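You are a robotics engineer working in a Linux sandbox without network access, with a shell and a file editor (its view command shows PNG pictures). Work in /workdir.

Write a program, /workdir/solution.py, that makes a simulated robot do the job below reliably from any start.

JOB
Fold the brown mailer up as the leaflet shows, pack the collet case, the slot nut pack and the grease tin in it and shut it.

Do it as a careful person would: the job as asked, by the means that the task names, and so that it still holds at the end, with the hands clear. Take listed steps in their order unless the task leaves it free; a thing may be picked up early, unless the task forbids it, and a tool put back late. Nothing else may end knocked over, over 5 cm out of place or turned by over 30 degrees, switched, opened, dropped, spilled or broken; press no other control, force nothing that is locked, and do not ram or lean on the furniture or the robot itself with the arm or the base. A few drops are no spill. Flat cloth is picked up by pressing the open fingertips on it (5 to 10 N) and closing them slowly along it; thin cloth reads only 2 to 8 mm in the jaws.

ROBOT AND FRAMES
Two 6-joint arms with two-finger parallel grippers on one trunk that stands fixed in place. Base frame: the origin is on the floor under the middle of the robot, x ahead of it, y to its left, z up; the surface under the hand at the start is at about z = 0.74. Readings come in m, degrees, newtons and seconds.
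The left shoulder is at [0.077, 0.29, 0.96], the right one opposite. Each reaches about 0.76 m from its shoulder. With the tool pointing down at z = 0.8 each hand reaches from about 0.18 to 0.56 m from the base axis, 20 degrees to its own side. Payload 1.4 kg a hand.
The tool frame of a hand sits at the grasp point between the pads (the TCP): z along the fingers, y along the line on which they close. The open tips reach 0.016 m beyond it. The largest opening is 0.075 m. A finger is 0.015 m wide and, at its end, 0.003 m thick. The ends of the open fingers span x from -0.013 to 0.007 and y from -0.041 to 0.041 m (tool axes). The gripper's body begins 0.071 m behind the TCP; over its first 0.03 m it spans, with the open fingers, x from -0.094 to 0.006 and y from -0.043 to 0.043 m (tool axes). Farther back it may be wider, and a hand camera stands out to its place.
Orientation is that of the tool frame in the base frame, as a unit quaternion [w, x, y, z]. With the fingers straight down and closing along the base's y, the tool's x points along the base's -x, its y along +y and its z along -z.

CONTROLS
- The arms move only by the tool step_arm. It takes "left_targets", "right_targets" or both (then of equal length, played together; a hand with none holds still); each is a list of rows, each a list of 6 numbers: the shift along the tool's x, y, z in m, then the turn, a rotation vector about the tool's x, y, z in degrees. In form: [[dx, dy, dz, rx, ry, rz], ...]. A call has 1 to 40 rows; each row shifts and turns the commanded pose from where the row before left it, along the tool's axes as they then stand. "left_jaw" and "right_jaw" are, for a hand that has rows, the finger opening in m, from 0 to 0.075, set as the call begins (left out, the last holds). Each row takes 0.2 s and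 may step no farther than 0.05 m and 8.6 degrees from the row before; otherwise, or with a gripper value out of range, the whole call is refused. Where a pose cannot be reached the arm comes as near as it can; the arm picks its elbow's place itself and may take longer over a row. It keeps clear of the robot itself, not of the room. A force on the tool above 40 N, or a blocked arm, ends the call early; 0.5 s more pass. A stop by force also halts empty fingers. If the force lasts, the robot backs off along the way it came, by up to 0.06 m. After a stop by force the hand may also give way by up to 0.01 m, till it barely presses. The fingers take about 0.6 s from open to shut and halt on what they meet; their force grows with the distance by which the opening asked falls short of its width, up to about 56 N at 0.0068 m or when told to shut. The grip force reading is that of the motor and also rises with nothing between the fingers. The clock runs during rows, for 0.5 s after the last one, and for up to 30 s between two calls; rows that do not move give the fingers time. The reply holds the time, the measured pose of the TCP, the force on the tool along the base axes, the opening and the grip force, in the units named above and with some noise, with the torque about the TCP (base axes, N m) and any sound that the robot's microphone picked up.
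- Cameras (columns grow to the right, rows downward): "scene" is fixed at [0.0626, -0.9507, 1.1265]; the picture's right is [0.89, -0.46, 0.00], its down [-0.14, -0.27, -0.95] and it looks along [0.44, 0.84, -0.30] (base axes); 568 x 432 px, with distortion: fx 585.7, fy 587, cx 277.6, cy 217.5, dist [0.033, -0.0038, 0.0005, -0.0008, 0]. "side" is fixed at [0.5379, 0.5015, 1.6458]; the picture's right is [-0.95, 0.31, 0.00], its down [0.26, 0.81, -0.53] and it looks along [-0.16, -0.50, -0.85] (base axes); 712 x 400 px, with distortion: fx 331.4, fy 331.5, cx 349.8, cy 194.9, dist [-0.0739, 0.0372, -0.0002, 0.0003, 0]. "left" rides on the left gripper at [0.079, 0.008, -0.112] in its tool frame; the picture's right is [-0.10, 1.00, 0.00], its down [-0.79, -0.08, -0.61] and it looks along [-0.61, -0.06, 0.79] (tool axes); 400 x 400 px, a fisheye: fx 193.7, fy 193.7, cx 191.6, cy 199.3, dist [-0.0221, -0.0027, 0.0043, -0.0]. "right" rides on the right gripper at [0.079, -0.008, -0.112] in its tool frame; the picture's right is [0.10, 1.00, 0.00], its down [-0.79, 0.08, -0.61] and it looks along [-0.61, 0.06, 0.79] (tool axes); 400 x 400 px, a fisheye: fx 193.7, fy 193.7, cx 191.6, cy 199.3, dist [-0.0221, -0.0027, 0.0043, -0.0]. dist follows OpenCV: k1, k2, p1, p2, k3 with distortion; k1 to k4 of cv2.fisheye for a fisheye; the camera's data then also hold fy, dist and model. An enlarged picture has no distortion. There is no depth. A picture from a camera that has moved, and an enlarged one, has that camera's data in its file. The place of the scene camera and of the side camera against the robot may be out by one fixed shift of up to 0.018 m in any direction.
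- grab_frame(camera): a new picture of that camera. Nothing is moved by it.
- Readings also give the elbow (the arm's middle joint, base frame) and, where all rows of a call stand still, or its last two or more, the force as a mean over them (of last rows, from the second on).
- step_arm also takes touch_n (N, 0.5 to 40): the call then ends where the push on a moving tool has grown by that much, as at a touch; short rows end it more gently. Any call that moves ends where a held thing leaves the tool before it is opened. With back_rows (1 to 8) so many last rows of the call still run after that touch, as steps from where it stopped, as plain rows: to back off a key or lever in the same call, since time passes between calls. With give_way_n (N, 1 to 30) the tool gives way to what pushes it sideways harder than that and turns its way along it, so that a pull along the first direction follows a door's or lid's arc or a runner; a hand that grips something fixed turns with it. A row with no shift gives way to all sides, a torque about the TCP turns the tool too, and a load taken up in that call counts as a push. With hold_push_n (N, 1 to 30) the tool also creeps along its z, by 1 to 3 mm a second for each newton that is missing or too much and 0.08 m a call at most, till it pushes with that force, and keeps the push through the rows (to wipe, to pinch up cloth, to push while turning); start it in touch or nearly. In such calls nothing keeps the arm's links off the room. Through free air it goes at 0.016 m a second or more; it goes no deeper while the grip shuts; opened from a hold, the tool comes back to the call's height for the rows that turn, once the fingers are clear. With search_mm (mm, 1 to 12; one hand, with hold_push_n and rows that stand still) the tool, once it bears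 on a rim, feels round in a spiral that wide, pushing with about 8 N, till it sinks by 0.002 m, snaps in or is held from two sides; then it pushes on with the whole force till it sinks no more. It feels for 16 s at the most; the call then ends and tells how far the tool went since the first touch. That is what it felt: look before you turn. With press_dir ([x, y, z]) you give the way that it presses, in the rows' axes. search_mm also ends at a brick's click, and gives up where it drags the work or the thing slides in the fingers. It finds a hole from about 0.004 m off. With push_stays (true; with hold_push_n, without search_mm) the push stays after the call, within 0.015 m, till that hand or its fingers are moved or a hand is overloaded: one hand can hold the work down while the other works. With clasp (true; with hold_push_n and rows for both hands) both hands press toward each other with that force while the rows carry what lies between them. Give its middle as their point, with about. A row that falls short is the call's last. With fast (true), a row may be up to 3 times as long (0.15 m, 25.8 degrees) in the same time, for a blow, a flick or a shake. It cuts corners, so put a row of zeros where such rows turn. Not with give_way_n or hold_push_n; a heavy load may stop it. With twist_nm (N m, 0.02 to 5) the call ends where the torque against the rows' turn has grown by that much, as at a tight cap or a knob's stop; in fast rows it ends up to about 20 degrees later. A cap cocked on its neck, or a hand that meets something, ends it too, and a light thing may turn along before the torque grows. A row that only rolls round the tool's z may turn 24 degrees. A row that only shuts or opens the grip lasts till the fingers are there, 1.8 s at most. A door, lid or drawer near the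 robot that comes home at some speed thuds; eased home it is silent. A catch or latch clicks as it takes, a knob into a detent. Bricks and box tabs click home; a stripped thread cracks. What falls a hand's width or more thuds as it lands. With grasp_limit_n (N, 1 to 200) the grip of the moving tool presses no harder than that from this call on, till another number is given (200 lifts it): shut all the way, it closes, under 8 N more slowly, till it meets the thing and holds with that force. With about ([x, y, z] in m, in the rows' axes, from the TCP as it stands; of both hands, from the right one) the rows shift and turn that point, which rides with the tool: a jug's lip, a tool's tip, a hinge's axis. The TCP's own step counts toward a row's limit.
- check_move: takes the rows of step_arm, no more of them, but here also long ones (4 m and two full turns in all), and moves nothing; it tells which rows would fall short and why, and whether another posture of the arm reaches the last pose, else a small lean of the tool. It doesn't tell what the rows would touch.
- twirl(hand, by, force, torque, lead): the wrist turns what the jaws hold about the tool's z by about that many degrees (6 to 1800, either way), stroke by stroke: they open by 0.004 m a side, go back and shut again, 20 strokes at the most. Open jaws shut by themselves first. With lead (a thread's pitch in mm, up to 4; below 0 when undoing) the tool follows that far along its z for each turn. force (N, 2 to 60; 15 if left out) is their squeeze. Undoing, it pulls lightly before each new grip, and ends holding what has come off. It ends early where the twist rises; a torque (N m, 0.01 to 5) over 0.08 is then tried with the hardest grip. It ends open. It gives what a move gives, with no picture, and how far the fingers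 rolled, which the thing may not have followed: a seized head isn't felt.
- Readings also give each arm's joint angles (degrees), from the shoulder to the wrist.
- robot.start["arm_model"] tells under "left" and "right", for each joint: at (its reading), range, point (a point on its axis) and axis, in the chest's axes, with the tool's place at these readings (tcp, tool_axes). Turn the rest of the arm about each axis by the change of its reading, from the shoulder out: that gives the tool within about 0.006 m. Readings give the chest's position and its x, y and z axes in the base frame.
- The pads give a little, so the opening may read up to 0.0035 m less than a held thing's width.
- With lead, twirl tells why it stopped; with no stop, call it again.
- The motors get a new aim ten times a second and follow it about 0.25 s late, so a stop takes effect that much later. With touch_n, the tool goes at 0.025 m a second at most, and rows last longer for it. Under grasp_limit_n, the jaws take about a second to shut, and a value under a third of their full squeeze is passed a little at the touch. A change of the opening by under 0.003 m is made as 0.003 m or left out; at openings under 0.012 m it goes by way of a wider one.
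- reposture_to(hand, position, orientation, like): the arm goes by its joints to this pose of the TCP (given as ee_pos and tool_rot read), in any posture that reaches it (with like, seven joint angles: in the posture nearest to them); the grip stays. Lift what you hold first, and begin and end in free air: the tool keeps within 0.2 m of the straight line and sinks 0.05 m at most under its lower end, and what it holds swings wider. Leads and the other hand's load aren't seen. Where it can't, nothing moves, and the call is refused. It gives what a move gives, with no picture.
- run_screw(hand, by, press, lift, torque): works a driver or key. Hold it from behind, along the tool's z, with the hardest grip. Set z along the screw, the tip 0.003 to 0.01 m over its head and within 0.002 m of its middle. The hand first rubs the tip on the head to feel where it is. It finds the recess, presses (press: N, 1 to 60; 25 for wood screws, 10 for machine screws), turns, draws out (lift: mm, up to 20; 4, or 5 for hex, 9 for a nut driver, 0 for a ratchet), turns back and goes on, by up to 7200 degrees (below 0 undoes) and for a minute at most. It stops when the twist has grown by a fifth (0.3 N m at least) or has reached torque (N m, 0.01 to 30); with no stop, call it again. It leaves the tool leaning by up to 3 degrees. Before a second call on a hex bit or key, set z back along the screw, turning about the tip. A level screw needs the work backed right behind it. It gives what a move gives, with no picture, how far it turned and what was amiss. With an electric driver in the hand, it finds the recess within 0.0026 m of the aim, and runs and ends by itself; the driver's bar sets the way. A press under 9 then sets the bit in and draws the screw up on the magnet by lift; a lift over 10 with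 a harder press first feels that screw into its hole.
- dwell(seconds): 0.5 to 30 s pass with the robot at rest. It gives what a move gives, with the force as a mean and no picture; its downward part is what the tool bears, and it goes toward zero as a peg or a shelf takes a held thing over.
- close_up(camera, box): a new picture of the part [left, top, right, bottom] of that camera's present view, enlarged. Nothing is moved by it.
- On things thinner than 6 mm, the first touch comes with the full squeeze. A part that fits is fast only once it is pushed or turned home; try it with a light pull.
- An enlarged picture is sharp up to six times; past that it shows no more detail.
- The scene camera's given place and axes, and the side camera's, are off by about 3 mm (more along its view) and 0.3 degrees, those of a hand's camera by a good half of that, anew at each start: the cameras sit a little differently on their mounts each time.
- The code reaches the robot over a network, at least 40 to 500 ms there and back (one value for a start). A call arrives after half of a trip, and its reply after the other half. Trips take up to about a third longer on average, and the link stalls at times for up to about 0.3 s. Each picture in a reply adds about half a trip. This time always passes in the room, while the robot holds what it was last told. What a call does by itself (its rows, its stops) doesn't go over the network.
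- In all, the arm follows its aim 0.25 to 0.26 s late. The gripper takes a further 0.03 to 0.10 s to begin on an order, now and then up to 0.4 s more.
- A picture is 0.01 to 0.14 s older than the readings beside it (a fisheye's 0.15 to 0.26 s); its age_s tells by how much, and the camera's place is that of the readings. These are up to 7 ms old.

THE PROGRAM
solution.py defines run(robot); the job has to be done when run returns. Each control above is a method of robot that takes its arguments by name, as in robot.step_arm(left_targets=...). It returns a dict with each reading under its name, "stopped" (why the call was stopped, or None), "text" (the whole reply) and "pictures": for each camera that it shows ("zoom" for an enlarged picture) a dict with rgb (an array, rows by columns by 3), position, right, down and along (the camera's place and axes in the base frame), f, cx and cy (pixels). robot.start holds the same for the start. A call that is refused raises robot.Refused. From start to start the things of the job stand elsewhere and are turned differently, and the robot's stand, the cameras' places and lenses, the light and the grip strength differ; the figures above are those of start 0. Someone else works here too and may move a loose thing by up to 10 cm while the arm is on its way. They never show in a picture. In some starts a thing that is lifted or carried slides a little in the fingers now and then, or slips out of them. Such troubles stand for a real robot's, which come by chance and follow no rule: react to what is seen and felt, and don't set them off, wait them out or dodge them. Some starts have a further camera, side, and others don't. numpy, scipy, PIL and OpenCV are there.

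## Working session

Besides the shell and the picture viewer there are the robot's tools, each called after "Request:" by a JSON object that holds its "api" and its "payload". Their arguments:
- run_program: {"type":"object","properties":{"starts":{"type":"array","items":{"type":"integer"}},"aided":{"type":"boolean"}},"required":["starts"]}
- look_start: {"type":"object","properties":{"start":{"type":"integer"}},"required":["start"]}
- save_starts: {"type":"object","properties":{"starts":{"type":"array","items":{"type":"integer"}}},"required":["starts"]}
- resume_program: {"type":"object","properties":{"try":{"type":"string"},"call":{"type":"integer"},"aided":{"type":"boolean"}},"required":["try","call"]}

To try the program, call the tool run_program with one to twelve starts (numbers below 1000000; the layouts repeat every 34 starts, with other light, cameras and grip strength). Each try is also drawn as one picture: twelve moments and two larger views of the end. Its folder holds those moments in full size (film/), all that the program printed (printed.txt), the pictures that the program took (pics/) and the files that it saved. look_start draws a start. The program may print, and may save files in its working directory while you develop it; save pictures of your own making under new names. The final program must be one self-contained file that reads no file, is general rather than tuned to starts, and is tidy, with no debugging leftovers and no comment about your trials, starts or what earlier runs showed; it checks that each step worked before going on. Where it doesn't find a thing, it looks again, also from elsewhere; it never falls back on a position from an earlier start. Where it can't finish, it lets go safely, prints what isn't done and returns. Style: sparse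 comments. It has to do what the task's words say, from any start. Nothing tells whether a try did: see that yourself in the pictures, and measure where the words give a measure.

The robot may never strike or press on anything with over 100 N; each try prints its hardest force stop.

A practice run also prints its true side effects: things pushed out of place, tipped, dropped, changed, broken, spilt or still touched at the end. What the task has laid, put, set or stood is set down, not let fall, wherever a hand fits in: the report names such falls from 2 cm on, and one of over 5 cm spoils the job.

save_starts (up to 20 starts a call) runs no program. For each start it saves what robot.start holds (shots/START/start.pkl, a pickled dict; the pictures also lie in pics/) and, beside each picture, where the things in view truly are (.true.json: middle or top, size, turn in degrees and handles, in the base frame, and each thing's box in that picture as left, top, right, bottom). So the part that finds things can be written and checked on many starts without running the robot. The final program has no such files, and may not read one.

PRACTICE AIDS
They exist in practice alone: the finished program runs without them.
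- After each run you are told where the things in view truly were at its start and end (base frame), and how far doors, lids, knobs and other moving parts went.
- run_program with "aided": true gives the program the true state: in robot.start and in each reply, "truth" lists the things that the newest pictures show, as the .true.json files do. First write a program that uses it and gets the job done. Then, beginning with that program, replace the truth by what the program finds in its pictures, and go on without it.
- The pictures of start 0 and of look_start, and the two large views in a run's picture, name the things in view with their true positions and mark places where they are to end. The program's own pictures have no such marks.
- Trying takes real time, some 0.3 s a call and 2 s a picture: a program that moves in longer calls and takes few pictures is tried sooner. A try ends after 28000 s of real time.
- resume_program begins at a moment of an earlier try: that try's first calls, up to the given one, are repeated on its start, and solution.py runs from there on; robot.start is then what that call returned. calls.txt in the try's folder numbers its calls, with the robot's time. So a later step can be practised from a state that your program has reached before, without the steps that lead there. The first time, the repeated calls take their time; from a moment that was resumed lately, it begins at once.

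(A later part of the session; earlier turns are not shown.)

```bash
cd /workdir && cat src/e_job.py src/j_main.py && cat dev/aid.py
```

```text
# ---------------------------------------------------------------- the job: where things are, and looking at them
# Poses near the mailer are written for the left hand in the mailer's frame and mirrored for the right.
CORNER = A([6, 0, 16.])
ALONG = A([1, 0, 0.])
MIDDLE = A([0, 45, 0.])
END = {LEFT: 'L', RIGHT: 'R'}
SIGHTS = ((180, 30, -90, 380), (-90, 25, -90, 360), (225, 45, 300, 340), (170, 55, 250, 330), (180, 50, 180, 330),
          (150, 40, 170, 330), (200, 12, 200, 290), (-90, 35, 180, 340), (-20, 20, -90, 280), (200, 25, 320, 300))


def flat(x, y, yaw):
    return np.r_[x, y, yaw, np.zeros(len(CREASES))]


class Job:
    def __init__(self, robot):
        self.rig = Rig(robot)
        self.arms = self.left, self.right = self.rig.arms
        self.views = [View(arm, robot.start['pictures'][arm.name]) for arm in self.arms]
        self.things = [Thing('collet case', 'blue', (64, 42, 20), (49, -3), -10), Thing('slot nut pack', 'white', (56, 38, 22), (-51, -5), 10),
                       Thing('grease tin', 'red', (44, 44, 19), (-2, -12), 0)]
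        self.bench, self.stations, self.slips, self.locked = None, (), [], set()
        self.locate(flat(380, 0, -90))

    def locate(self, state):
        self.state, self.centre, self.axes = np.r_[state[:2], wrap(state[2]), state[3:]], A([*state[:2], 0]), Rz(state[2])
        self.angles = dict(zip(CREASES, state[3:]))
        points = rims(state)[0]
        self.raised = points[points[:, 2] > 10]

    def other(self, arm):
        return self.right if arm is self.left else self.left

    def at(self, arm, place, R, at=TIP, push=NO_FORCE):
        axes, hand = self.axes * [arm.side, 1, 1], A([1, arm.side, 1])
        return Pose(self.centre + axes @ place, axes @ R * hand, at * hand, axes @ push)

    def local(self, arm, at=TIP):
        return (arm.point(at * A([1, arm.side, 1])) - self.centre) @ self.axes * [arm.side, 1, 1]

    def on_panel(self, arm, name, angles, place, R, at=TIP, push=NO_FORCE, upright=False):
        """A pose given in the flat frame of a panel; an upright hand does not turn with the panel."""
        turn, shift = panel_frames(angles)[name]
        return self.at(arm, turn @ place + shift, R if upright else turn @ R, at, turn @ push)

    def shift(self, arm, *steps, **options):
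        """Let off any push, then move the hand on by these steps without turning it."""
        p, R = arm.pose(arm.goal)
        places = p + R @ TIP + np.cumsum([(0, 0, 0), *steps], 0) * [arm.side, 1, 1] @ self.axes.T
        if arm.push.any():
            with suppress(Trouble):
                self.rig.move(arm, Pose(places[0], R), rest=0)
        self.rig.move(arm, *(Pose(place, R) for place in places[1:]), **options)

    def gaps(self, arm, q, jaw=75, floor=-20, things=()):
        """Least distances of the hand from the room, the robot's mounting plate, the floor, raised panels and things."""
        centres, radii = hull(arm.side, q, jaw)
        x, _, z = centres.T
        # The robot keeps its gripper's body well off the plate; its wrist may pass over it.
        plate = np.hypot(np.maximum(x - 150, 0), np.maximum(abs(z - 130) - 35, 0)) + np.r_[11 * [0], -44, 4 * [999]]
        points = np.vstack([self.raised, *(thing.points() for thing in things), UP * 9999])
        loose = np.linalg.norm(centres[:, None] - points, axis=2).min(1)
        return (A([self.bench.room(centres), plate, z - floor, loose]) - radii).min(1)

    def ease(self, arm, pose, **more):
        """How freely the arm takes a pose: its room in mm, or twice its leeway in degrees if that is less."""
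        q = inverse(arm.side, *pose.tool())
        q = q - arm.fix[:6]
        return 2 * leeway(q) if leeway(q) < 0 else min(2 * leeway(q), *self.gaps(arm, q + arm.fix[:6], **more))

    def room(self, arm, pose, jaw=75):
        centres, radii = hull(arm.side, inverse(arm.side, *pose.tool()), jaw)
        return (self.bench.room(centres) - radii).min()

    def rest(self, arm):
        return Pose((300, 330 * arm.side, 205), lean(180, 0, 180))

    def travel(self, goals, jaws=None, rest=1):
        """Swing through free air, by way of higher or nearer poses where the direct way is not free."""
        def lack(arm, *poses):
            joints = [arm.goal + arm.fix[:6], *(inverse(arm.side, *pose.tool()) for pose in poses)]
            gaps = A([self.gaps(arm, q, floor=25) for a, b in zip(joints, joints[1:]) for q in np.linspace(a, b, 11)])
            return max(0, *np.minimum(gaps[[0, -1]].min(0) - 3, 20) - gaps.min(0), *(-leeway(q) - 4 for q in joints[1:-1]))

        for arm, goal in goals.items():
            p, R = arm.pose(arm.goal)
            up, back = (Pose(p + step, R, np.zeros(3)) for step in (UP * 50, UP * 50 - ALONG * 70))
            over, short = (Pose(goal.place + step, goal.R, goal.at) for step in (UP * 50, UP * 50 - ALONG * 70))
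            ways = sorted((first + middle + last for middle in ((), (self.rest(arm),)) for last in ((), (over,), (short,))
                           for first in ((), (up,), (back,))), key=len)
            way = next((way for way in ways if not lack(arm, *way, goal)), None)
            for pose in min(ways, key=lambda way: lack(arm, *way, goal)) if way is None else way:
                self.rig.swing({arm: pose})
        self.rig.swing(goals, jaws, rest)

    def withdraw(self):
        self.travel({arm: self.rest(arm) for arm in self.arms}, {arm: 75 for arm in self.arms})

    def look(self, arm):
        return View(arm, self.rig.call('grab_frame', camera=arm.name)['pictures'][arm.name])

    def sight(self, arm, target, toward, tilt, camera, distance):
        """A pose from which the hand's camera sees the target above its fingers."""
        R = Rz(-90) * [arm.side, 1, 1] @ lean(toward, tilt, camera) * [1, arm.side, 1]
        return Pose(target, R, arm.mount[0] + A([-.39, 0, .92]) * distance)

    def tour(self, arm):
        """Views of the flat mailer from as many postures of one arm as the room allows."""
        target, views = np.clip(self.centre + self.axes @ MIDDLE, (330, -50, 0), (430, 120, 0)), []
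        for sight in SIGHTS:
            poses = (self.sight(arm, target + step, *sight) for step in ((0, 0, 0), (-40, 0, 0), (40, 0, 0), (0, 60, 0), (-40, 60, 0), (-80, 30, 0)))
            pose = next((pose for pose in poses if self.ease(arm, pose, floor=40) > 18 and self.room(arm, pose) > 50), None)
            if pose:
                with suppress(Trouble):
                    self.travel({arm: pose}, rest=2)
                    arm.learn_lag()
                    views.append(self.look(arm))
        self.travel({arm: self.rest(arm)})
        return views

    def look_from_both_sides(self, nearer=0):
        middle, poses = np.clip(self.centre + self.axes @ MIDDLE, (370, -60, 0), (450, 140, 0)), {}
        for arm in self.arms:
            R = askew(90 * arm.side, 30, 180, 8)
            choice = [Pose(middle + (x - nearer, arm.side * 205, 190), R) for x in (25, 0, -25, -50, -75, -100)]
            poses[arm] = max(choice, key=lambda pose: min(self.ease(arm, pose), 20))
        self.travel(poses, {arm: 75 for arm in poses}, rest=2)
        return [self.look(arm) for arm in poses]

    def survey(self):
        """Find the bench and the mailer, and calibrate both arms on the flat mailer."""
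        self.bench = Bench(self.views)
        for tries_left in (2, 1, 0):
            self.locate(find_flat_mailer(self.views))
            self.withdraw()
            self.views += self.tour(self.left) + self.tour(self.right) + self.look_from_both_sides()
            state = self.state.copy()
            good = calibrate(self.views, state)
            tell(self, f'good {[int(view in good) for view in self.views]}')
            # The last look of the left hand agrees only if the mailer has lain still all along.
            if min(sum(view.arm is arm for view in good) for arm in self.arms) > 3 and (self.views[-2] in good or not tries_left):
                self.locate(state)
                self.bench = Bench(self.views)
                return
            for arm in self.arms:
                arm.fix = np.zeros(18)
            self.views = self.look_from_both_sides(40)
        raise Trouble('the flat mailer is not seen well enough to calibrate the arms')

    def inspect(self, changed=None):
        """Look from both sides and fit the mailer; `changed` gives the expected angle and its spread for creases just worked."""
        before, guess, spread = self.state, self.state.copy(), np.r_[8, 8, 4, np.full(len(CREASES), 2.)]
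        for name, (angle, doubt) in (changed or {}).items():
            guess[3 + CREASES.index(name)], spread[3 + CREASES.index(name)] = angle, doubt
        self.locate(guess)
        for nearer in (0, 50, 25):
            try:
                self.views = self.look_from_both_sides(nearer)
            except Trouble as trouble:
                print(f'looking at the mailer: {trouble}')
                self.back_off()
                continue
            for start, doubt in self.hunches(guess, spread):
                state, wrong = fit_mailer(self.views, start, doubt, np.r_[start[:3], before[3:]])
                tell(self, f'fit {wrong:.3f}') if wrong > .008 else 0
                if wrong < .015:
                    return self.locate(state)
        self.locate(before)
        raise Trouble('the mailer does not look as it should')

    def hunches(self, guess, spread):
        """Where to start fitting the mailer, and how freely: as expected first, then ever farther afield."""
        yield guess, spread
        if abs(guess[3:]).max() < 30:
            yield np.r_[find_flat_mailer(self.views)[:3], guess[3:]], np.maximum(spread, 4)
        yield guess, np.r_[48, 48, 24, spread[3:]]
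        yield guess, np.r_[24, 24, 12, np.where(spread[3:] > 0, np.maximum(2 * spread[3:], 12), 0)]

    def back_off(self):
        """Let go and draw both hands out of the work."""
        for arm in sorted(self.arms, key=lambda arm: np.linalg.norm(arm.push)):
            arm.goal, arm.push = arm.q, NO_FORCE
            if arm.point()[2] < 170 or self.gaps(arm, arm.q).min() < 10:
                with suppress(Trouble):
                    self.rig.send({arm: [arm.row(arm.q)] * 4}, {arm: arm.width + 16})
                place, R = arm.point(), arm.pose()[1]
                back, out = -45 * R[:, 2], A([0, 50 * arm.side, 0])
                ways = [[Pose(place + step, R), Pose(place + step + UP * 60, R)] for step in (back, back / 2 + UP * 20, out + UP * 20, out + 30 * ALONG)]
                with suppress(Trouble):
                    self.rig.move(arm, *max(ways, key=lambda way: min(self.ease(arm, way[1]), self.ease(arm, way[0]) + 20, 15)), speed=60)
            arm.adrift = True

    def attempt(self, what, step, expected, done, tries=3, needed=True):
        """Do a step and look at the mailer, again if need be, until the step's result shows."""
        for _ in range(tries):
            if done():
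                return
            try:
                step()
            except Trouble as trouble:
                print(f'{what}: {trouble}')
                self.back_off()
            self.inspect(expected)
        if needed and not done():
            raise Trouble(f'{what} failed')


def run(robot):
    job = Closer(robot)
    steps = {'finding the mailer': job.survey, 'bringing it into place': job.arrange, 'raising the front wall': job.fold_front,
             'raising the back wall': job.fold_back, 'folding the ears in': job.fold_ears, 'rolling the side walls in': job.fold_sides,
             'packing the things': job.pack, 'shutting the lid': job.shut}
    try:
        for what, step in list(steps.items()):
            step()
            del steps[what]
        print('The mailer is folded, packed and shut.')
    except Trouble as trouble:
        print(f'Stopped: {trouble}. Not done: {", ".join(steps)}.')
    if job.bench:
        with suppress(Trouble):
            job.back_off()
            job.withdraw()


# ---------------------------------------------------------------- practice aids
import pickle, json, time
np.set_printoptions(precision=1, suppress=True, linewidth=200)
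SHORT = {'front wall': 'front', 'back wall': 'back', 'lid': 'lid', 'tuck flap': 'tuck'}
for _w, _e in (('left', 'L'), ('right', 'R')):
    SHORT.update({f'{_w} front ear': 'front ear' + _e, f'{_w} back ear': 'back ear' + _e, f'{_w} lid wing': 'wing' + _e,
                  f'{_w} outer wall': 'outer' + _e, f'{_w} wall top': 'top' + _e, f'{_w} inner wall': 'inner' + _e})
def true_state(reading):
    th = {t['name']: t for t in reading.get('truth', [])}; m = th.get('brown mailer')
    ang = {SHORT[n[13:]]: t['now'] for n, t in th.items() if 'now' in t and n[13:] in SHORT}
    if m is None: return None, None, ang, th
    c = A(m['centre']) * 1000 - TABLE; yaw = m['yaw']; fr = panel_frames(ang); num = 0
    for n, t in th.items():
        k = SHORT.get(n[13:])
        if k and 'pivot' in t and k[:3] in ('out', 'top') and (k[0] == 'o' or 'outer' + k[-1] in ang):
            R, s = fr[k]; l = R @ [*PANELS[k][1], 0] + s; d = A(t['pivot']) * 1000 - TABLE - c
            num += complex(d[0], d[1]) * complex(l[0], l[1]).conjugate()
    if abs(num) > 1e4: yaw = yaw + np.clip(wrap(np.degrees(np.angle(num)) - yaw), -.5, .5)
    B = Rz(yaw); loc = lambda n, k: (A(th['brown mailer ' + n][k]) * 1000 - TABLE - A([c[0], c[1], 0])) @ B
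    for w, sg in (('back', 1), ('front', -1)):
        for e in ('left', 'right'):
            if w not in ang and f'brown mailer {e} {w} ear' in th:
                a = A(th[f'brown mailer {e} {w} ear']['axis']) @ B * (1 if e == 'left' else -1); ang[w] = np.degrees(np.arctan2(a[2] * sg, a[1]))
    for e in ('left', 'right'):
        if f'brown mailer {e} lid wing' in th:
            a = A(th[f'brown mailer {e} lid wing']['axis']) @ B * (1 if e == 'left' else -1); tot = np.degrees(np.arctan2(a[2], a[1]))
            if 'back' in ang and 'lid' not in ang: ang['lid'] = wrap(tot - ang['back'])
            if 'lid' in ang and 'back' not in ang: ang['back'] = wrap(tot - ang['lid'])
    return c, yaw, dict(sorted(ang.items(), key=lambda i: NAMES.index(i[0]))), th
def tell(job, tag='', arm=None, at=TIP, last={}):
    c, yaw, ang, th = true_state(job.rig.reading); s = ''
    if arm is not None: s = f' at {job.local(arm, A(at, float)).round().astype(int)} F {(-arm.force @ job.axes * [arm.side, 1, 1]).round().astype(int)} w{arm.width:.1f}'
    print(f'[{job.rig.n}] {tag}{s} |', '' if c is None else f'{c[0]:.0f},{c[1]:.0f} y{yaw:.1f} t{th["brown mailer"]["tilt"]}',
          ' '.join(f"{k.replace('front ear', 'fe').replace('back ear', 'be')}={v:.0f}" for k, v in ang.items() if abs(v - last.get(k, 0)) > 1.2)); last.update({k: v for k, v in ang.items() if abs(v - last.get(k, 0)) > 1.2})
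def see(job):
    c, yaw, ang, th = true_state(job.rig.reading)
    if c is not None: job.centre, job.axes = A([c[0], c[1], 0]), Rz(yaw)
    job.angles.update(ang)
    for t in job.things:
        if t.name in th: t.place, t.yaw = (A(th[t.name]['centre']) * 1000 - TABLE) * [1, 1, 0], th[t.name]['yaw']
def where(job):
    c, yaw, ang, th = true_state(job.rig.reading); c, B = (job.centre, job.axes) if c is None else (c * [1, 1, 0], Rz(yaw))
    return {t.name[:4]: ((((A(th[t.name]['centre']) * 1000 - TABLE) - c) @ B).round().astype(int).tolist(), th[t.name]['tilt']) for t in job.things if t.name in th}
_call = Rig.call; NEAR = []; JOB = []
_row = Arm.row
def _watched(self, q, *a):
    if JOB and JOB[0].bench:
        c, r = hull(self.side, q + self.fix[:6], self.jaw); g = JOB[0].bench.room(c) - r; NEAR.append((g.min(), self.name, g.argmin()))
    return _row(self, q, *a)
Arm.row = _watched
def _counted(self, control, **k):
    r = _call(self, control, **k); self.n += 1
    if NEAR:
        g, name, i = min(NEAR); NEAR.clear()
        if g < 6: print(f'  [{self.n}] near {name} sphere {i} {g:.0f}')
    if r.get('stopped'): print(f'  [{self.n}] stopped:', r['stopped'][:110])
    odd = [l for l in r.get('text', '').split('\n') if l.strip() and not l.startswith(('t:', 'left_', 'right_', 'chest', 'left joints allow', 'right joints allow', 'truth', 'stops so far'))]
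    if odd and control not in ('close_up', 'grab_frame') and not r.get('stopped'): print(f'  [{self.n}] text:', ' / '.join(odd).replace('out of reach, approached as far as the arm can', 'short')[:200])
    snd = [l for l in r.get('text', '').split('\n') if re.search('click|sound|thud|hear', l)]
    if snd and r.get('stopped'): print(f'  [{self.n}] SOUND', snd[0][:100])
    self.bad += bool(r.get('stopped') or 'out of reach' in r.get('text', ''))
    if self.bad > 14: raise SystemExit
    return r
Rig.call = _counted; Rig.n = 0; Rig.bad = 0
def snap(job, cam='scene', P=(0, 30, 50), half=170, name=None):
    c = job.cams.get(cam) or job.cams['scene']; cam = cam if cam in job.cams else 'scene'
    d = (job.centre + job.axes @ A(P, float) + TABLE) / 1000 - c['position']; z = d @ c['along']
    x = d @ c['right'] / z * c['f'] + c['cx']; y = d @ c['down'] / z * c['f'] + c['cy']; r = half / 1000 / z * c['f']; H, W = c['rgb'].shape[:2]
    im = job.rig.call('close_up', camera=cam, box=[int(max(0, x - r)), int(max(0, y - r * .75)), int(min(W, x + r)), int(min(H, y + r * .75))])['pictures']['zoom']['rgb']
    job.snaps.append(cv2.putText(cv2.resize(im, (480, 360), interpolation=cv2.INTER_AREA), f'{job.rig.n} {name or ""}', (4, 16), 0, .55, (255, 255, 0), 1))
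    S = job.snaps + [job.snaps[0] * 0] * (-len(job.snaps) % 3)
    cv2.imwrite('snaps.png', np.vstack([np.hstack(S[i:i + 3]) for i in range(0, len(S), 3)])[..., ::-1])
def save(job, tag):
    d = dict(arms=[a.__dict__ for a in job.arms], things=[t.__dict__ for t in job.things], bench=job.bench.__dict__, n=job.rig.n, cams=job.cams,
             rest={k: v for k, v in job.__dict__.items() if k in ('state', 'work_area', 'gauge', 'slips')})
    pickle.dump(d, open(f'state_{tag}.pkl', 'wb')); print(f'== saved {tag} at call {job.rig.n} t={job.rig.reading["t"]:.0f}')
def begin(robot, run=None, tag=None):
    st = robot.start
    if run: robot.start = pickle.load(open('/workdir/shots/9/start.pkl', 'rb'))
    job = Closer(robot); JOB.append(job); job.snaps = []; job.gauge = np.zeros(3); job.cams = {k: v for k, v in st.get('pictures', {}).items() if k in ('scene', 'side')}
    if run:
        d = pickle.load(open(f'/workdir/runs/{run}/state_{tag}.pkl', 'rb')); job.rig.n = d['n']; job.cams = d['cams']; job.rig.reading = robot.start = st
        for o, v in zip([*job.arms, *job.things], d['arms'] + d['things']): o.__dict__.update(v)
        for a, v in zip(job.arms, d['arms']): a.balance = v.get('balance')
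        job.bench = Bench.__new__(Bench); job.bench.__dict__.update(d['bench']); job.__dict__.update(d['rest']); job.locate(job.state); job.choose_stations()
        job.locked = {a for a in job.arms if job.side_angles(a).sum() > 255}
        if 'left_ee_pos' in st:
            for a in job.arms: a.read(st)
    return job
def compare(job, tag='seen'):
    c, yaw, ang, th = true_state(job.rig.reading)
    if c is None: return print(f'[{job.rig.n}] {tag}', job.state[:3], {k: round(v) for k, v in job.angles.items() if abs(v) > 3})
    e = job.state[:3] - (*c[:2], yaw); e[2] = wrap(e[2])
    print(f'[{job.rig.n}] {tag} {job.state[:3]} err {e}', ' '.join(f"{k.replace('front ear', 'fe').replace('back ear', 'be')}={v:.0f}/{job.angles[k]:.0f}" for k, v in ang.items() if abs(v - job.angles[k]) > 3))
def spy(cls, name, after):
    f = getattr(cls, name)
    def g(self, *a, **k):
        r = f(self, *a, **k); after(self, r, *a); return r
    setattr(cls, name, g)
def _found(job, r, t, arm=None):
    th = true_state(job.rig.reading)[3]
    if arm and t.name in th: print(f'[{job.rig.n}] {t.name[:6]} {t.place[:2]} err {t.place[:2] - A(th[t.name]["centre"][:2]) * 1000} {0 if t.round else wrap(2 * (t.yaw - th[t.name]["yaw"])) / 2:.0f}')
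spy(Job, 'inspect', lambda job, r, *a: compare(job)); spy(Mover, 'find', _found)
spy(Mover, 'drag', lambda job, r, c, d, p: tell(job, f'drag {c[0][:, :2].round().astype(int).tolist()} {d} {p[0]} -> {p[-1]}'))
def zoom(job, arm, P, half, size=720):
    c = job.rig.call('grab_frame', camera=arm.name)['pictures'][arm.name]
    d = (job.centre + job.axes @ A(P, float) + TABLE) / 1000 - c['position']; x, y, z = d @ c['right'], d @ c['down'], d @ c['along']
    r = np.hypot(x, y); th = np.arctan2(r, z); u, v = c['cx'] + c['f'] * th * x / r, c['cy'] + c['f'] * th * y / r; h = half / 1000 / np.linalg.norm(d) * c['f']
    im = job.rig.call('close_up', camera=arm.name, box=[int(max(0, u - h)), int(max(0, v - h)), int(min(400, u + h)), int(min(400, v + h))])['pictures']['zoom']
    job.zooms = getattr(job, 'zooms', []) + [cv2.resize(im['rgb'], (size, size))]; cv2.imwrite('zooms.png', np.hstack(job.zooms)[..., ::-1]); return im
STAGES = dict(s='survey', a='arrange', f='fold_front', b='fold_back', e='fold_ears', w='fold_sides', p='pack', z='shut')
def play(robot, stages='safbewpz', run=None, tag=None, fresh=True):
    import traceback
    job = begin(robot, run, tag)
    try:
        if run and fresh:
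            for a in job.arms: a.reset(); a.adrift = True
            job.inspect()
        for k in stages:
            getattr(job, STAGES[k])()
            if k == 's': compare(job); job.choose_stations(); print('stations', *(s.goal for s in job.stations))
            save(job, k)
        if 'z' in stages: job.back_off(); job.withdraw()
    except Exception as e:
        print('FAILED', repr(e), [(f.name, f.lineno) for f in traceback.extract_tb(e.__traceback__)][1:]); tell(job)
    except SystemExit: print('too many stops')
    sys.stdout.flush(); open('log.txt', 'w').write(''.join(LOG)); _print(''.join(LOG[-3:])[-400:])
    return job
import sys, builtins, io
LOG = []; _print = builtins.print
def print(*a, **k):
    b = io.StringIO(); _print(*a, **k, file=b); LOG.append(b.getvalue()); open('log.txt', 'a').write(b.getvalue())
def follow(job, base={}):
    c, yaw, ang, th = true_state(job.rig.reading); now = A([c[0], c[1], yaw]); base.setdefault('d', job.state[:3] - now)
    job.locate(np.r_[now + base['d'], job.state[3:]])
def fine(job, arm, tag):
    ang = true_state(job.rig.reading)[2]; e = END[arm.side]; o, t, i = (ang.get(k + e, np.nan) for k in SIDE)
    u = -93.2 - 53.1 * cos(o) - 6.8 * cos(o + t) - 54.4 * cos(o + t + i); z = 1.5 + 53.1 * sin(o) + 6.8 * sin(o + t) + 54.4 * sin(o + t + i)
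    print(f'[{job.rig.n}] {tag} at {job.local(arm).round().astype(int)} Fz{-arm.force[2]:.0f} w{arm.width:.1f} g{job.rig.reading[arm.name + "_gripper_force"]} | {o} {t} {i} tab {u:.2f} {z:.2f} f{ang.get("front", 0):.0f} b{ang.get("back", 0):.0f}')
def verbose(lo=0, hi=9999, pics=True):
    c0 = Rig.call
    def c(self, control, **k):
        r = c0(self, control, **k)
        if control not in ('grab_frame', 'close_up') and lo <= self.n <= hi:
            print(self.n, control[:4], [len(v) for v in k.values() if isinstance(v, list)], *(f'{a.name[0]} F{a.force.round().astype(int)} p{a.point().round().astype(int)} q{a.q.round().astype(int)}' for a in self.arms if a.name + '_targets' in k or r['stopped']))
        if pics and control == 'step_arm' and (r['stopped'] or 'leant' in r['text']):
            ims = []
            for cam in ('scene', 'side'):
                with suppress(Exception): ims.append(cv2.resize(self.robot.grab_frame(camera=cam)['pictures'][cam]['rgb'], (640, 440)))
            cv2.imwrite(f'stop{self.n}.png', np.hstack(ims)[..., ::-1])
            if lo <= self.n <= hi: raise SystemExit
        return r
    Rig.call = c
```

```bash
cd /workdir && cat src/f_move.py src/h_pack.py
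```

```text
# ---------------------------------------------------------------- making room and bringing the mailer round
DIP = 26
DIPS = DIP, 38, 12, 0, -15, -25, -33
BITE = 11
# Places on the flat mailer's edge that a fingertip can push, with the edge's outward direction.
EDGES = [(s * u, v, 90 - s * (90 - normal)) for s in (1, -1) for u, v, normal in (
    (204.2, 0, 0), (140, 76, 0), (140, -76, 0), (125.8, 171, 0), (128, 95.5, 60), (128, -95.5, -60), (104, 196.7, 70),
    (50, -106.6, -90), (40, 257.3, 90))]
# Where the fingers come low while folding.
LANES = [(s * u, v) for s in (1, -1) for u, v in ((235, -25), (235, 35), (170, -75), (170, 60), (160, 170), (0, 260), (110, 260))]


def clasps():
    """Pairs of edge places that face each other, with the direction from the first to the second and the edges' own."""
    for *a, out_a in EDGES:
        for *b, out_b in EDGES:
            way = np.degrees(np.arctan2(b[1] - a[1], b[0] - a[0]))
            skews = wrap(A([out_a + 180, out_b]) - way)
            if abs(skews).max() < 24 and a != b:
                yield A([(*a, 0), (*b, 0)]), way, skews


def distance_to(states, spots):
    """For each cell of the table, how far it is from the mailer in these states and from fingers at these spots."""
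    free = np.ones(GRID.shape[:2], 'u1')
    for state in states:
        for outline in np.split(rims(state)[0], CUTS):
            cv2.fillPoly(free, [cells(outline)[:, ::-1].copy()], 0)
    for spot in spots:
        cv2.circle(free, cells(spot)[::-1].tolist(), 35 // CELL, 0, -1)
    return cv2.distanceTransform(free, cv2.DIST_L2, 5) * CELL


class Station:
    """Where the mailer may lie for a step: ranges of x and y, and spheres round it (u, v, z, radius) that must clear the room."""

    def __init__(self, bench, xs, ys, outposts, wish):
        self.bench, self.outposts = bench, A(outposts, float)
        self.xs, self.ys = np.maximum(xs, bench.near + 85), np.minimum(ys, bench.left - 250)
        places = [A([x, y, -90]) for x in np.linspace(*self.xs, 5) for y in np.linspace(*self.ys, 12)]
        self.goal = max(places, key=lambda place: self.room(place) - np.linalg.norm((place[:2] - wish[:2]) * (.3, .06)))

    def room(self, state):
        centres = self.outposts[:, :3] @ Rz(state[2]).T + (*state[:2], 0)
        return min((self.bench.room(centres) - self.outposts[:, 3]).min(), 22)

    def suits(self, state):
        x, y, yaw = state[:3]
        return (self.xs[0] - 5 < x < self.xs[1] + 9 and self.ys[0] - 18 < y < self.ys[1] + 10 and abs(yaw + 90) < 4.5
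                and self.room(state) > self.room(self.goal) - 9)


class Mover(Job):
    def find(self, thing, arm=None):
        """Make sure where a thing lies: from where the arm stands, else in the last views, else by looking around."""
        def seen(views):
            return thing.refine(views, allowed, thing.place) or thing.refine(views, allowed, thing.search(views, allowed))

        allowed = self.bench.on_table(GRID) & (self.bench.off_leaflet(GRID) > 5)
        if seen([self.look(arm)] if arm else self.views):
            return
        targets = [(x, y, 0) for y in (-250, 300, 0, -450) for x in (400, 520)]
        for target in targets if thing.place is None else [thing.place, *targets]:
            hand = self.left if target[1] > self.centre[1] else self.right
            poses = [self.sight(hand, target, *sight) for sight in SIGHTS]
            pose = max(poses, key=lambda pose: min(self.ease(hand, pose, floor=60), 25))
            if self.ease(hand, pose, floor=60) > 10:
                self.travel({self.other(hand): self.rest(self.other(hand))})
                self.travel({hand: pose}, rest=2)
                if seen([self.look(hand)]):
                    return
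        raise Trouble(f'the {thing.name} is not to be found')

    def grasp(self, thing, place, heading, dip, height=0, push=0):
        """Jaws across a thing, the camera toward `heading`; the tool point is the middle of its underside."""
        R = askew(heading - 90, 0, heading, dip)
        at = TIP + R.T @ Rz(heading) @ A([(-15 - thing.berth[1]) * max(dip / DIP, -.5), 0, BITE - thing.size[2]])
        return Pose(place + UP * height, R, at, -push * UP)

    def grasp_ease(self, arm, thing, place, heading, dip):
        others = [other for other in self.things if other is not thing and other.place is not None]
        low = self.ease(arm, self.grasp(thing, place, heading, dip), jaw=thing.size[1] + 22, things=others)
        return low if low < 0 else min(low, self.ease(arm, self.grasp(thing, place, heading, dip, 60)))

    def best_grasp(self, thing, dips):
        """The arm, heading and dip that take a thing most freely, and how freely."""
        headings = range(60, 301, 20) if thing.round else (thing.yaw % 360, (thing.yaw + 180) % 360)
        options = [(arm, heading, dip) for arm in self.arms for heading in headings for dip in dips]
        ease, _, best = max((min(self.grasp_ease(arm, thing, thing.place, heading, dip), 22) - abs(dip - DIP) / 12 - abs(heading - 180) / 90
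                             + arm.side * (thing.place[1] - 30) / 80, -k, (arm, heading, dip)) for k, (arm, heading, dip) in enumerate(options))
        return best, self.grasp_ease(best[0], thing, thing.place, *best[1:])

    def holds(self, arm, thing):
        return thing.size[1] - 2.7 < arm.width < thing.size[1] + 3

    def carry(self, arm, thing, *waypoints, **options):
        if self.holds(arm, thing):
            self.rig.move(arm, *waypoints, **options)
        if not self.holds(arm, thing):
            raise Trouble(f'the {thing.name} is not in the hand')

    def pick_up(self, thing, dips, height, by_ends=False):
        """Look at a thing from close by, take it and lift it; returns arm, heading and dip, or None if no grasp is free."""
        least = 3
        thing.name_sides(by_ends)
        for _ in range(8):
            (arm, heading, dip), ease = self.best_grasp(thing, dips)
            if ease < least:
                return None
            place, yaw = thing.place, thing.yaw
            self.travel({self.other(arm): self.rest(self.other(arm))})
            with suppress(Trouble):
                self.travel({arm: self.grasp(thing, place, heading, dip, 60)}, {arm: thing.size[1] + 22}, rest=2)
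            self.find(thing, arm)
            turn = 0 if thing.round else wrap(2 * (thing.yaw - yaw)) / 2
            if np.linalg.norm(thing.place - place) > 15 or abs(turn) > 15:
                continue
            place, heading = thing.place, heading + turn
            try:
                self.rig.move(arm, self.grasp(thing, place, heading, dip, 28), speed=60, rest=0)
                self.rig.settle(arm)
                self.rig.move(arm, self.grasp(thing, place, heading, dip), speed=30)
                self.rig.grip(arm, thing.size[1] - 4.5, 5)
                self.carry(arm, thing, self.grasp(thing, place, heading, dip, height), speed=60)
                return arm, heading, dip
            except Trouble as trouble:
                print(f'picking up the {thing.name}: {trouble}')
                if 'reach' in str(trouble):
                    least = min(ease + 4, 22)
            if self.holds(arm, thing):
                self.put_down(arm, thing, dip)
            else:
                self.back_off()
            self.find(thing, arm)
        raise Trouble(f'the {thing.name} cannot be picked up')

    def put_down(self, arm, thing, dip):
        """Lower a thing to the table where it is, if the hand still has it, and lift the hand."""
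        at, (p, R) = self.grasp(thing, UP, 0, dip).at, arm.pose(arm.goal)
        thing.place, thing.yaw = (p + R @ at) * (1, 1, 0), np.degrees(np.arctan2(R[1, 0], R[0, 0]))
        if self.holds(arm, thing):
            low = Pose(thing.place, R, at)
            with suppress(Trouble):
                self.rig.move(arm, low, Pose(thing.place, R, at, -3 * UP), speed=25)
            self.rig.move(arm, low, jaw=thing.size[1] + 16, rest=3)
        self.rig.move(arm, Pose(thing.place + UP * 60, R, at), speed=60, rest=2)

    def park(self, thing, now, later):
        """Set a thing down where it is out of the way now and, if it can be, later as well."""
        held = self.pick_up(thing, DIPS, 40) or self.pick_up(thing, DIPS, 40, by_ends=True)
        if not held:
            raise Trouble(f'the {thing.name} is out of reach')
        arm, heading, dip = held
        start, apart = thing.place, np.full(now.shape, 130.)
        for other in self.things:
            if other is not thing and other.place is not None:
                apart = np.minimum(apart, np.linalg.norm(GRID - other.place, axis=2))
        merit = np.minimum(later, 75) + apart / 3 - np.linalg.norm(GRID - start, axis=2) / 25 + np.minimum(self.bench.room(GRID), 130) / 6
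        merit[(now < thing.radius + 18) | (apart < 85) | ~self.bench.on_table(GRID, thing.radius + 15)] = -np.inf
        spots, merit = GRID[::4, ::4].reshape(-1, 3), merit[::4, ::4].ravel()
        order = np.argsort(-merit)[:np.isfinite(merit).sum()]
        choices = ((spot, turn, bow) for spot in spots[order] for turn in (180, 180 - 35 * arm.side, 180 - 70 * arm.side, 180 + 35 * arm.side)
                   if min(self.grasp_ease(arm, thing, spot, turn, d) for d in (dip, DIP)) > 14 for bow in (0, 50, 100))
        for spot, turn, bow in choices:
            way = [self.grasp(thing, start + (spot - start) * s - ALONG * bow * sin(180 * s ** .6), heading + (turn - heading) * s, dip, 40)
                   for s in np.linspace(0, 1, 10)[1:]]
            if min(self.ease(arm, pose, jaw=thing.size[1]) for pose in way) > 2 and self.bench.room(A([pose.place for pose in way])).min() > thing.radius:
                break
        else:
            spot, turn, way = start, heading, [self.grasp(thing, start, heading, dip, 40)]
        with suppress(Trouble):
            self.carry(arm, thing, *way, self.grasp(thing, spot, turn, dip, 12), speed=90, rest=0)
        self.put_down(arm, thing, dip)
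        self.find(thing, arm)
        if spot is start:
            raise Trouble(f'there is no room to put the {thing.name} aside')

    def clear(self, now, later):
        """Move aside whatever lies in the area needed now; True if anything had to be moved."""
        moved = False
        for _ in range(8):
            blocking = [thing for thing in self.things if now[tuple(cells(thing.place))] < thing.radius + 6]
            if not blocking:
                return moved
            self.park(max(blocking, key=lambda thing: self.best_grasp(thing, (DIP, 12))[1]), now, later)
            moved = True
        raise Trouble('the things cannot be got out of the way')

    def span(self):
        """Jaw opening for sliding the mailer: narrower once the lid stands, to keep the hands off its wings."""
        return 44 if self.angles['back'] > 30 else 75

    def pad(self, arm, clasp, state, dip, gap=0, height=0, down=0., squeeze=0., pull=NO_FORCE):
        """The outer finger's pad against the flat mailer's edge."""
        (spots, way, skews), axes, k = clasp, Rz(state[2]), self.arms.index(arm)
        R = Rz(skews[k]) @ askew(way + 90 + 90 * arm.side, np.degrees(9.2 / self.span()), way - 90, dip)
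        inward = arm.side * unit(spots[1] - spots[0])
        place = (*state[:2], height) + axes @ (spots[k] - inward * gap) - ALONG * max(height - 10, 0) / 3
        return Pose(place, axes @ R, fingertip(R, -inward, self.span()), axes @ inward * squeeze + pull - down * UP)

    def stroke(self, clasp, path):
        """How far along a path this clasp can take the mailer, and each hand's dip."""
        def reach(arm, dip):
            for k, state in enumerate(path):
                pose = self.pad(arm, clasp, state, dip, 8)
                if abs(wrap(state[2] + clasp[1] + 90)) > 48 or not self.bench.on_table(pose.place, 12) or self.ease(arm, pose) < 9:
                    return k
            return len(path)

        best = [max((reach(arm, dip), -dip) for dip in (3, 14, 26)) for arm in self.arms]
        return min(best)[0] - 1, [-dip for _, dip in best]

    def routes(self, goal):
        """Ways to the goal on which the mailer clears the leaflet and the wall, the shortest first."""
        def middle(state):
            return A([*(state[:2] + (Rz(state[2]) @ MIDDLE)[:2]), state[2]])

        def room(path):
            return min(self.bench.room(outline @ Rz(yaw).T + (x, y, 0)).min() for x, y, yaw in path)

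        outline, start, end = rims(flat(0, 0, 0))[0][::4], middle(self.state), middle(goal)
        end[2] = start[2] + wrap(end[2] - start[2])
        turns = [start[:2], end[:2], *((x, end[1] + y) for x in np.minimum((400, 440), self.bench.wall - 238) for y in (-40, 0, 40, 80, 120))]
        ways = [[start, end], *([start, (*turn, start[2]), (*turn, end[2]), end] for turn in turns)]
        ways += [[start, (*turn, (start[2] + end[2]) / 2), end] for turn in turns[2:]]
        paths = []
        for way in map(A, ways):
            path = [start]
            for a, b in zip(way, way[1:]):
                path += list(np.linspace(a, b, 1 + int(np.ceil(np.linalg.norm((b - a) / (25, 25, 7)))))[1:])
            paths.append(A([(*(point[:2] - (Rz(point[2]) @ MIDDLE)[:2]), point[2]) for point in path]))
        least = min(room(paths[0][[0, -1]]) - 2, 10)
        return sorted((path for path in paths if room(path) > least), key=len)

    def plan(self, goal):
        """The strokes that bring the mailer to its goal: each a clasp, the dips and a path."""
        plans = []
        for path in self.routes(goal):
            strokes = []
            while len(path) > 1:
                _, (steps, dips), clasp = max(((found[0] - abs(clasp[2]).max() / 10 - 5 * self.slips.count(clasp[0].tolist()) + 3 * (found[0] == len(path) - 1), found, clasp) for clasp in clasps()
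                                               for found in [self.stroke(clasp, path)]), key=lambda choice: (choice[1][0] > 0, choice[0]))
                if steps < 1:
                    break
                strokes.append((clasp, dips, path[:steps + 1]))
                path = path[steps:]
            else:
                plans.append(strokes)
                if len(strokes) == 1 or len(plans) == 3:
                    break
        if not plans:
            raise Trouble('the mailer cannot be brought within reach')
        return min(plans, key=len)

    def drag(self, clasp, dips, path):
        """Clasp the flat mailer between two finger pads and slide it along a path."""
        def hands(state, *how, pulls=(NO_FORCE, NO_FORCE)):
            return {arm: self.pad(arm, clasp, state, dip, *how, pull=pull) for arm, dip, pull in zip(self.arms, dips, pulls)}

        def through(*stages, **options):
            return self.rig.lines({arm: [stage[arm] for stage in stages] for arm in self.arms}, **options)

        here, end = path[0], path[-1]
        self.travel(hands(here, 9, 45), {arm: self.span() for arm in self.arms})
        through(hands(here, 9, 10), rest=0)
        through(hands(here, 9, 0), hands(here, 9, 0, 3), speed=25)
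        through(hands(here, 0, 0, 3, 2), hands(here, 0, 0, 2, 6), speed=25)
        for k, (a, b) in enumerate(zip(path, path[1:])):
            tips = [arm.point(pose.at) for arm, pose in hands(a).items()]
            tell(self, f'span {np.linalg.norm(tips[1] - tips[0]) - np.linalg.norm(clasp[0][1] - clasp[0][0]):.0f} z {tips[0][2]:.1f} {tips[1][2]:.1f}') if k < 2 else 0
            if np.linalg.norm(tips[1] - tips[0]) < np.linalg.norm(clasp[0][1] - clasp[0][0]) - 32:
                raise Trouble('a finger slips off the edge')
            steps = (*(b - a)[:2], 0) + clasp[0] @ (Rz(b[2]) - Rz(a[2])).T
            through(hands(b, 0, 0, 1, 6, pulls=[.8 * step / (np.linalg.norm(step) + 2) for step in steps]), speed=60, rest=0)
            self.locate(np.r_[b, self.state[3:]])
        through(hands(end, 0, 0, .8, 5), hands(end, 0, 2, 0, 1), hands(end, 10, 4), hands(end, 14, 45), speed=50)

    def choose_stations(self):
        """Where the mailer is to lie while its long walls are raised, for its ears and sides, and for packing."""
        first = Station(self.bench, (376, 388), (20, 75), ((126, 202, 86, 22), (235, 60, 20, 10), (140, 105, 0, 5), (77, 257, 0, 0)), (384, 35))
        second = Station(self.bench, (362, 386), (20, 135), ((274, 85, 58, 22), (335, 22, 42, 22), (356, 35, 179, 52), (374, 15, 171, 52)), first.goal)
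        third = Station(self.bench, (390, 394), (20, 70), ((228, 23, 72, 22), (283, 73, 176, 26), (308, 23, 212, 52)), (392, 35))
        self.stations = first, second, third

    def square_up(self, station):
        """Slide the mailer, one or both long walls raised, by the ends of its flat sides."""
        def slide():
            def room(arm, dip):
                return min(15, *(self.room(arm, self.pad(arm, clasp, state, dip, 12, height), self.span()) for state in path for height in (0, 45)))

            clasp = A([(-204.2, 0, 0), (204.2, 0, 0)]), 0, (0, 0)
            path = np.linspace(self.state[:3], station.goal, 2 + int(np.linalg.norm((self.state[:3] - station.goal) / (25, 25, 7))))
            self.drag(clasp, [max((3, 14, 26, 36), key=lambda dip: room(arm, dip)) for arm in self.arms], path)

        if all(abs(self.angles['outer' + end]) + abs(self.angles['top' + end] + self.angles['inner' + end]) < 7 for end in 'LR'):
            self.attempt('squaring the mailer up', slide, {wall: (self.angles[wall], 4) for wall in ('back', 'front')},
                         lambda: station.suits(self.state), 2, needed=False)

    def make_way(self):
        """Put aside what is in the way, or else slide the mailer on by one stroke; True once all is in place."""
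        goal, second = (station.goal for station in self.stations[:2])
        lanes = [(x, y, 0) + Rz(yaw) @ (u, v, 0) for x, y, yaw in (goal, second) for u, v in LANES]
        for thing in self.things:
            self.find(thing)
        if self.stations[0].suits(self.state):
            self.work_area = distance_to([self.state, flat(*second)], lanes)
            return not self.clear(self.work_area, self.work_area)
        strokes = self.plan(goal)
        areas = [([flat(*state) for state in path], [self.pad(arm, clasp, state, 0, 8).place for state in path for arm in self.arms])
                 for clasp, _, path in strokes]
        later = distance_to(sum((area[0] for area in areas), [flat(*second)]), sum((area[1] for area in areas), lanes))
        if not self.clear(distance_to(*areas[0]), later):
            self.aimed = strokes[0]
            self.drag(*strokes[0])

    def arrange(self):
        """Bring the mailer before the robot with its lid away from it, and put the things out of the way."""
        self.choose_stations()
        troubles = 0
        for _ in range(24):
            self.aimed = None
            try:
                if self.make_way():
                    return
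            except Trouble as trouble:
                print(f'bringing the mailer into place: {trouble}')
                self.back_off()
                troubles += 1
                if troubles > 8:
                    break
            self.inspect()
            if self.aimed and (abs(wrap(self.state[:3] - self.aimed[2][-1])) > (20, 20, 8)).any():
                self.slips.append(self.aimed[0][0].tolist())
        raise Trouble('the mailer cannot be brought into place')


# ---------------------------------------------------------------- packing
class Packer(Folder):
    def over_berth(self, thing, height, u=None, back=0, push=0):
        R = self.axes @ Ry(thing.tilt) @ askew(180, 0, -90, DIP)
        place = self.centre + self.axes @ (thing.berth[0] if u is None else u, thing.berth[1] - back, height)
        return Pose(place, R, self.grasp(thing, place, 0, DIP).at, -push * UP)

    def inside(self, thing):
        return (abs((thing.place - self.centre) @ self.axes)[:2] < (75, 45)).all()

    def packed(self, thing):
        """Whether its place is in the box and the last views show its colour there."""
        shown = sum(view.overlap(view.colours[thing.colour], [thing.outline(view, *thing.place[:2], thing.yaw)]) for view in self.views)
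        tell(self, f'{thing.name} shown {shown}')
        return shown > 40 and self.inside(thing)

    def fetch(self, thing):
        """Bring a thing to just above its berth; returns the hand that has it there, if any."""
        held = self.pick_up(thing, (DIP,), 45)
        if not held:
            return self.park(thing, self.work_area, self.work_area)
        arm = held[0]
        try:
            self.travel({arm: self.over_berth(thing, 50, -190 * arm.side, 12)})
            self.carry(arm, thing, self.over_berth(thing, 78, -160 * arm.side, 12), self.over_berth(thing, 76, back=12),
                       self.over_berth(thing, 62, back=3), self.over_berth(thing, 40), speed=70)
            return arm
        except Trouble as trouble:
            print(f'carrying the {thing.name}: {trouble}')
        if self.holds(arm, thing):
            self.shift(arm, UP * max(90 - arm.point()[2], 0), speed=60)
            self.rig.move(arm, self.over_berth(thing, 80, -190 * arm.side, 12), speed=60)
            self.put_down(arm, thing, DIP)
        else:
            thing.place = arm.point() * (1, 1, 0)
            self.back_off()
        self.find(thing, arm)

    def stow(self, thing):
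        """Set a thing down in its berth; one that should be in the box and does not show there is looked for."""
        if self.inside(thing):
            return self.find(thing)
        rig, arm = self.rig, self.fetch(thing)
        if arm:
            floor = 3 + thing.size[1] / 2 * abs(sin(thing.tilt))
            with suppress(Trouble):
                rig.settle(arm)
                rig.move(arm, self.over_berth(thing, floor + 10), speed=50, rest=0)
                rig.move(arm, self.over_berth(thing, floor), self.over_berth(thing, floor, push=3), speed=25)
            tell(self, 'down', arm, self.over_berth(thing, 0).at * [1, arm.side, 1])
            thing.place, thing.yaw = self.over_berth(thing, 0).place, self.state[2] + 90
            rig.move(arm, self.over_berth(thing, floor), jaw=thing.size[1] + 6, rest=3)
            rig.move(arm, self.over_berth(thing, 40), self.over_berth(thing, 70, back=8), speed=60, rest=0)
            rig.move(arm, self.over_berth(thing, 90, -190 * arm.side, 20))

    def pack(self):
        for thing in self.things:
            self.attempt(f'packing the {thing.name}', lambda: self.stow(thing), None, lambda: self.packed(thing), 7, needed=False)
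            if not self.inside(thing):
                raise Trouble(f'the {thing.name} is not in the mailer')
            tell(self, str(where(self)))
```

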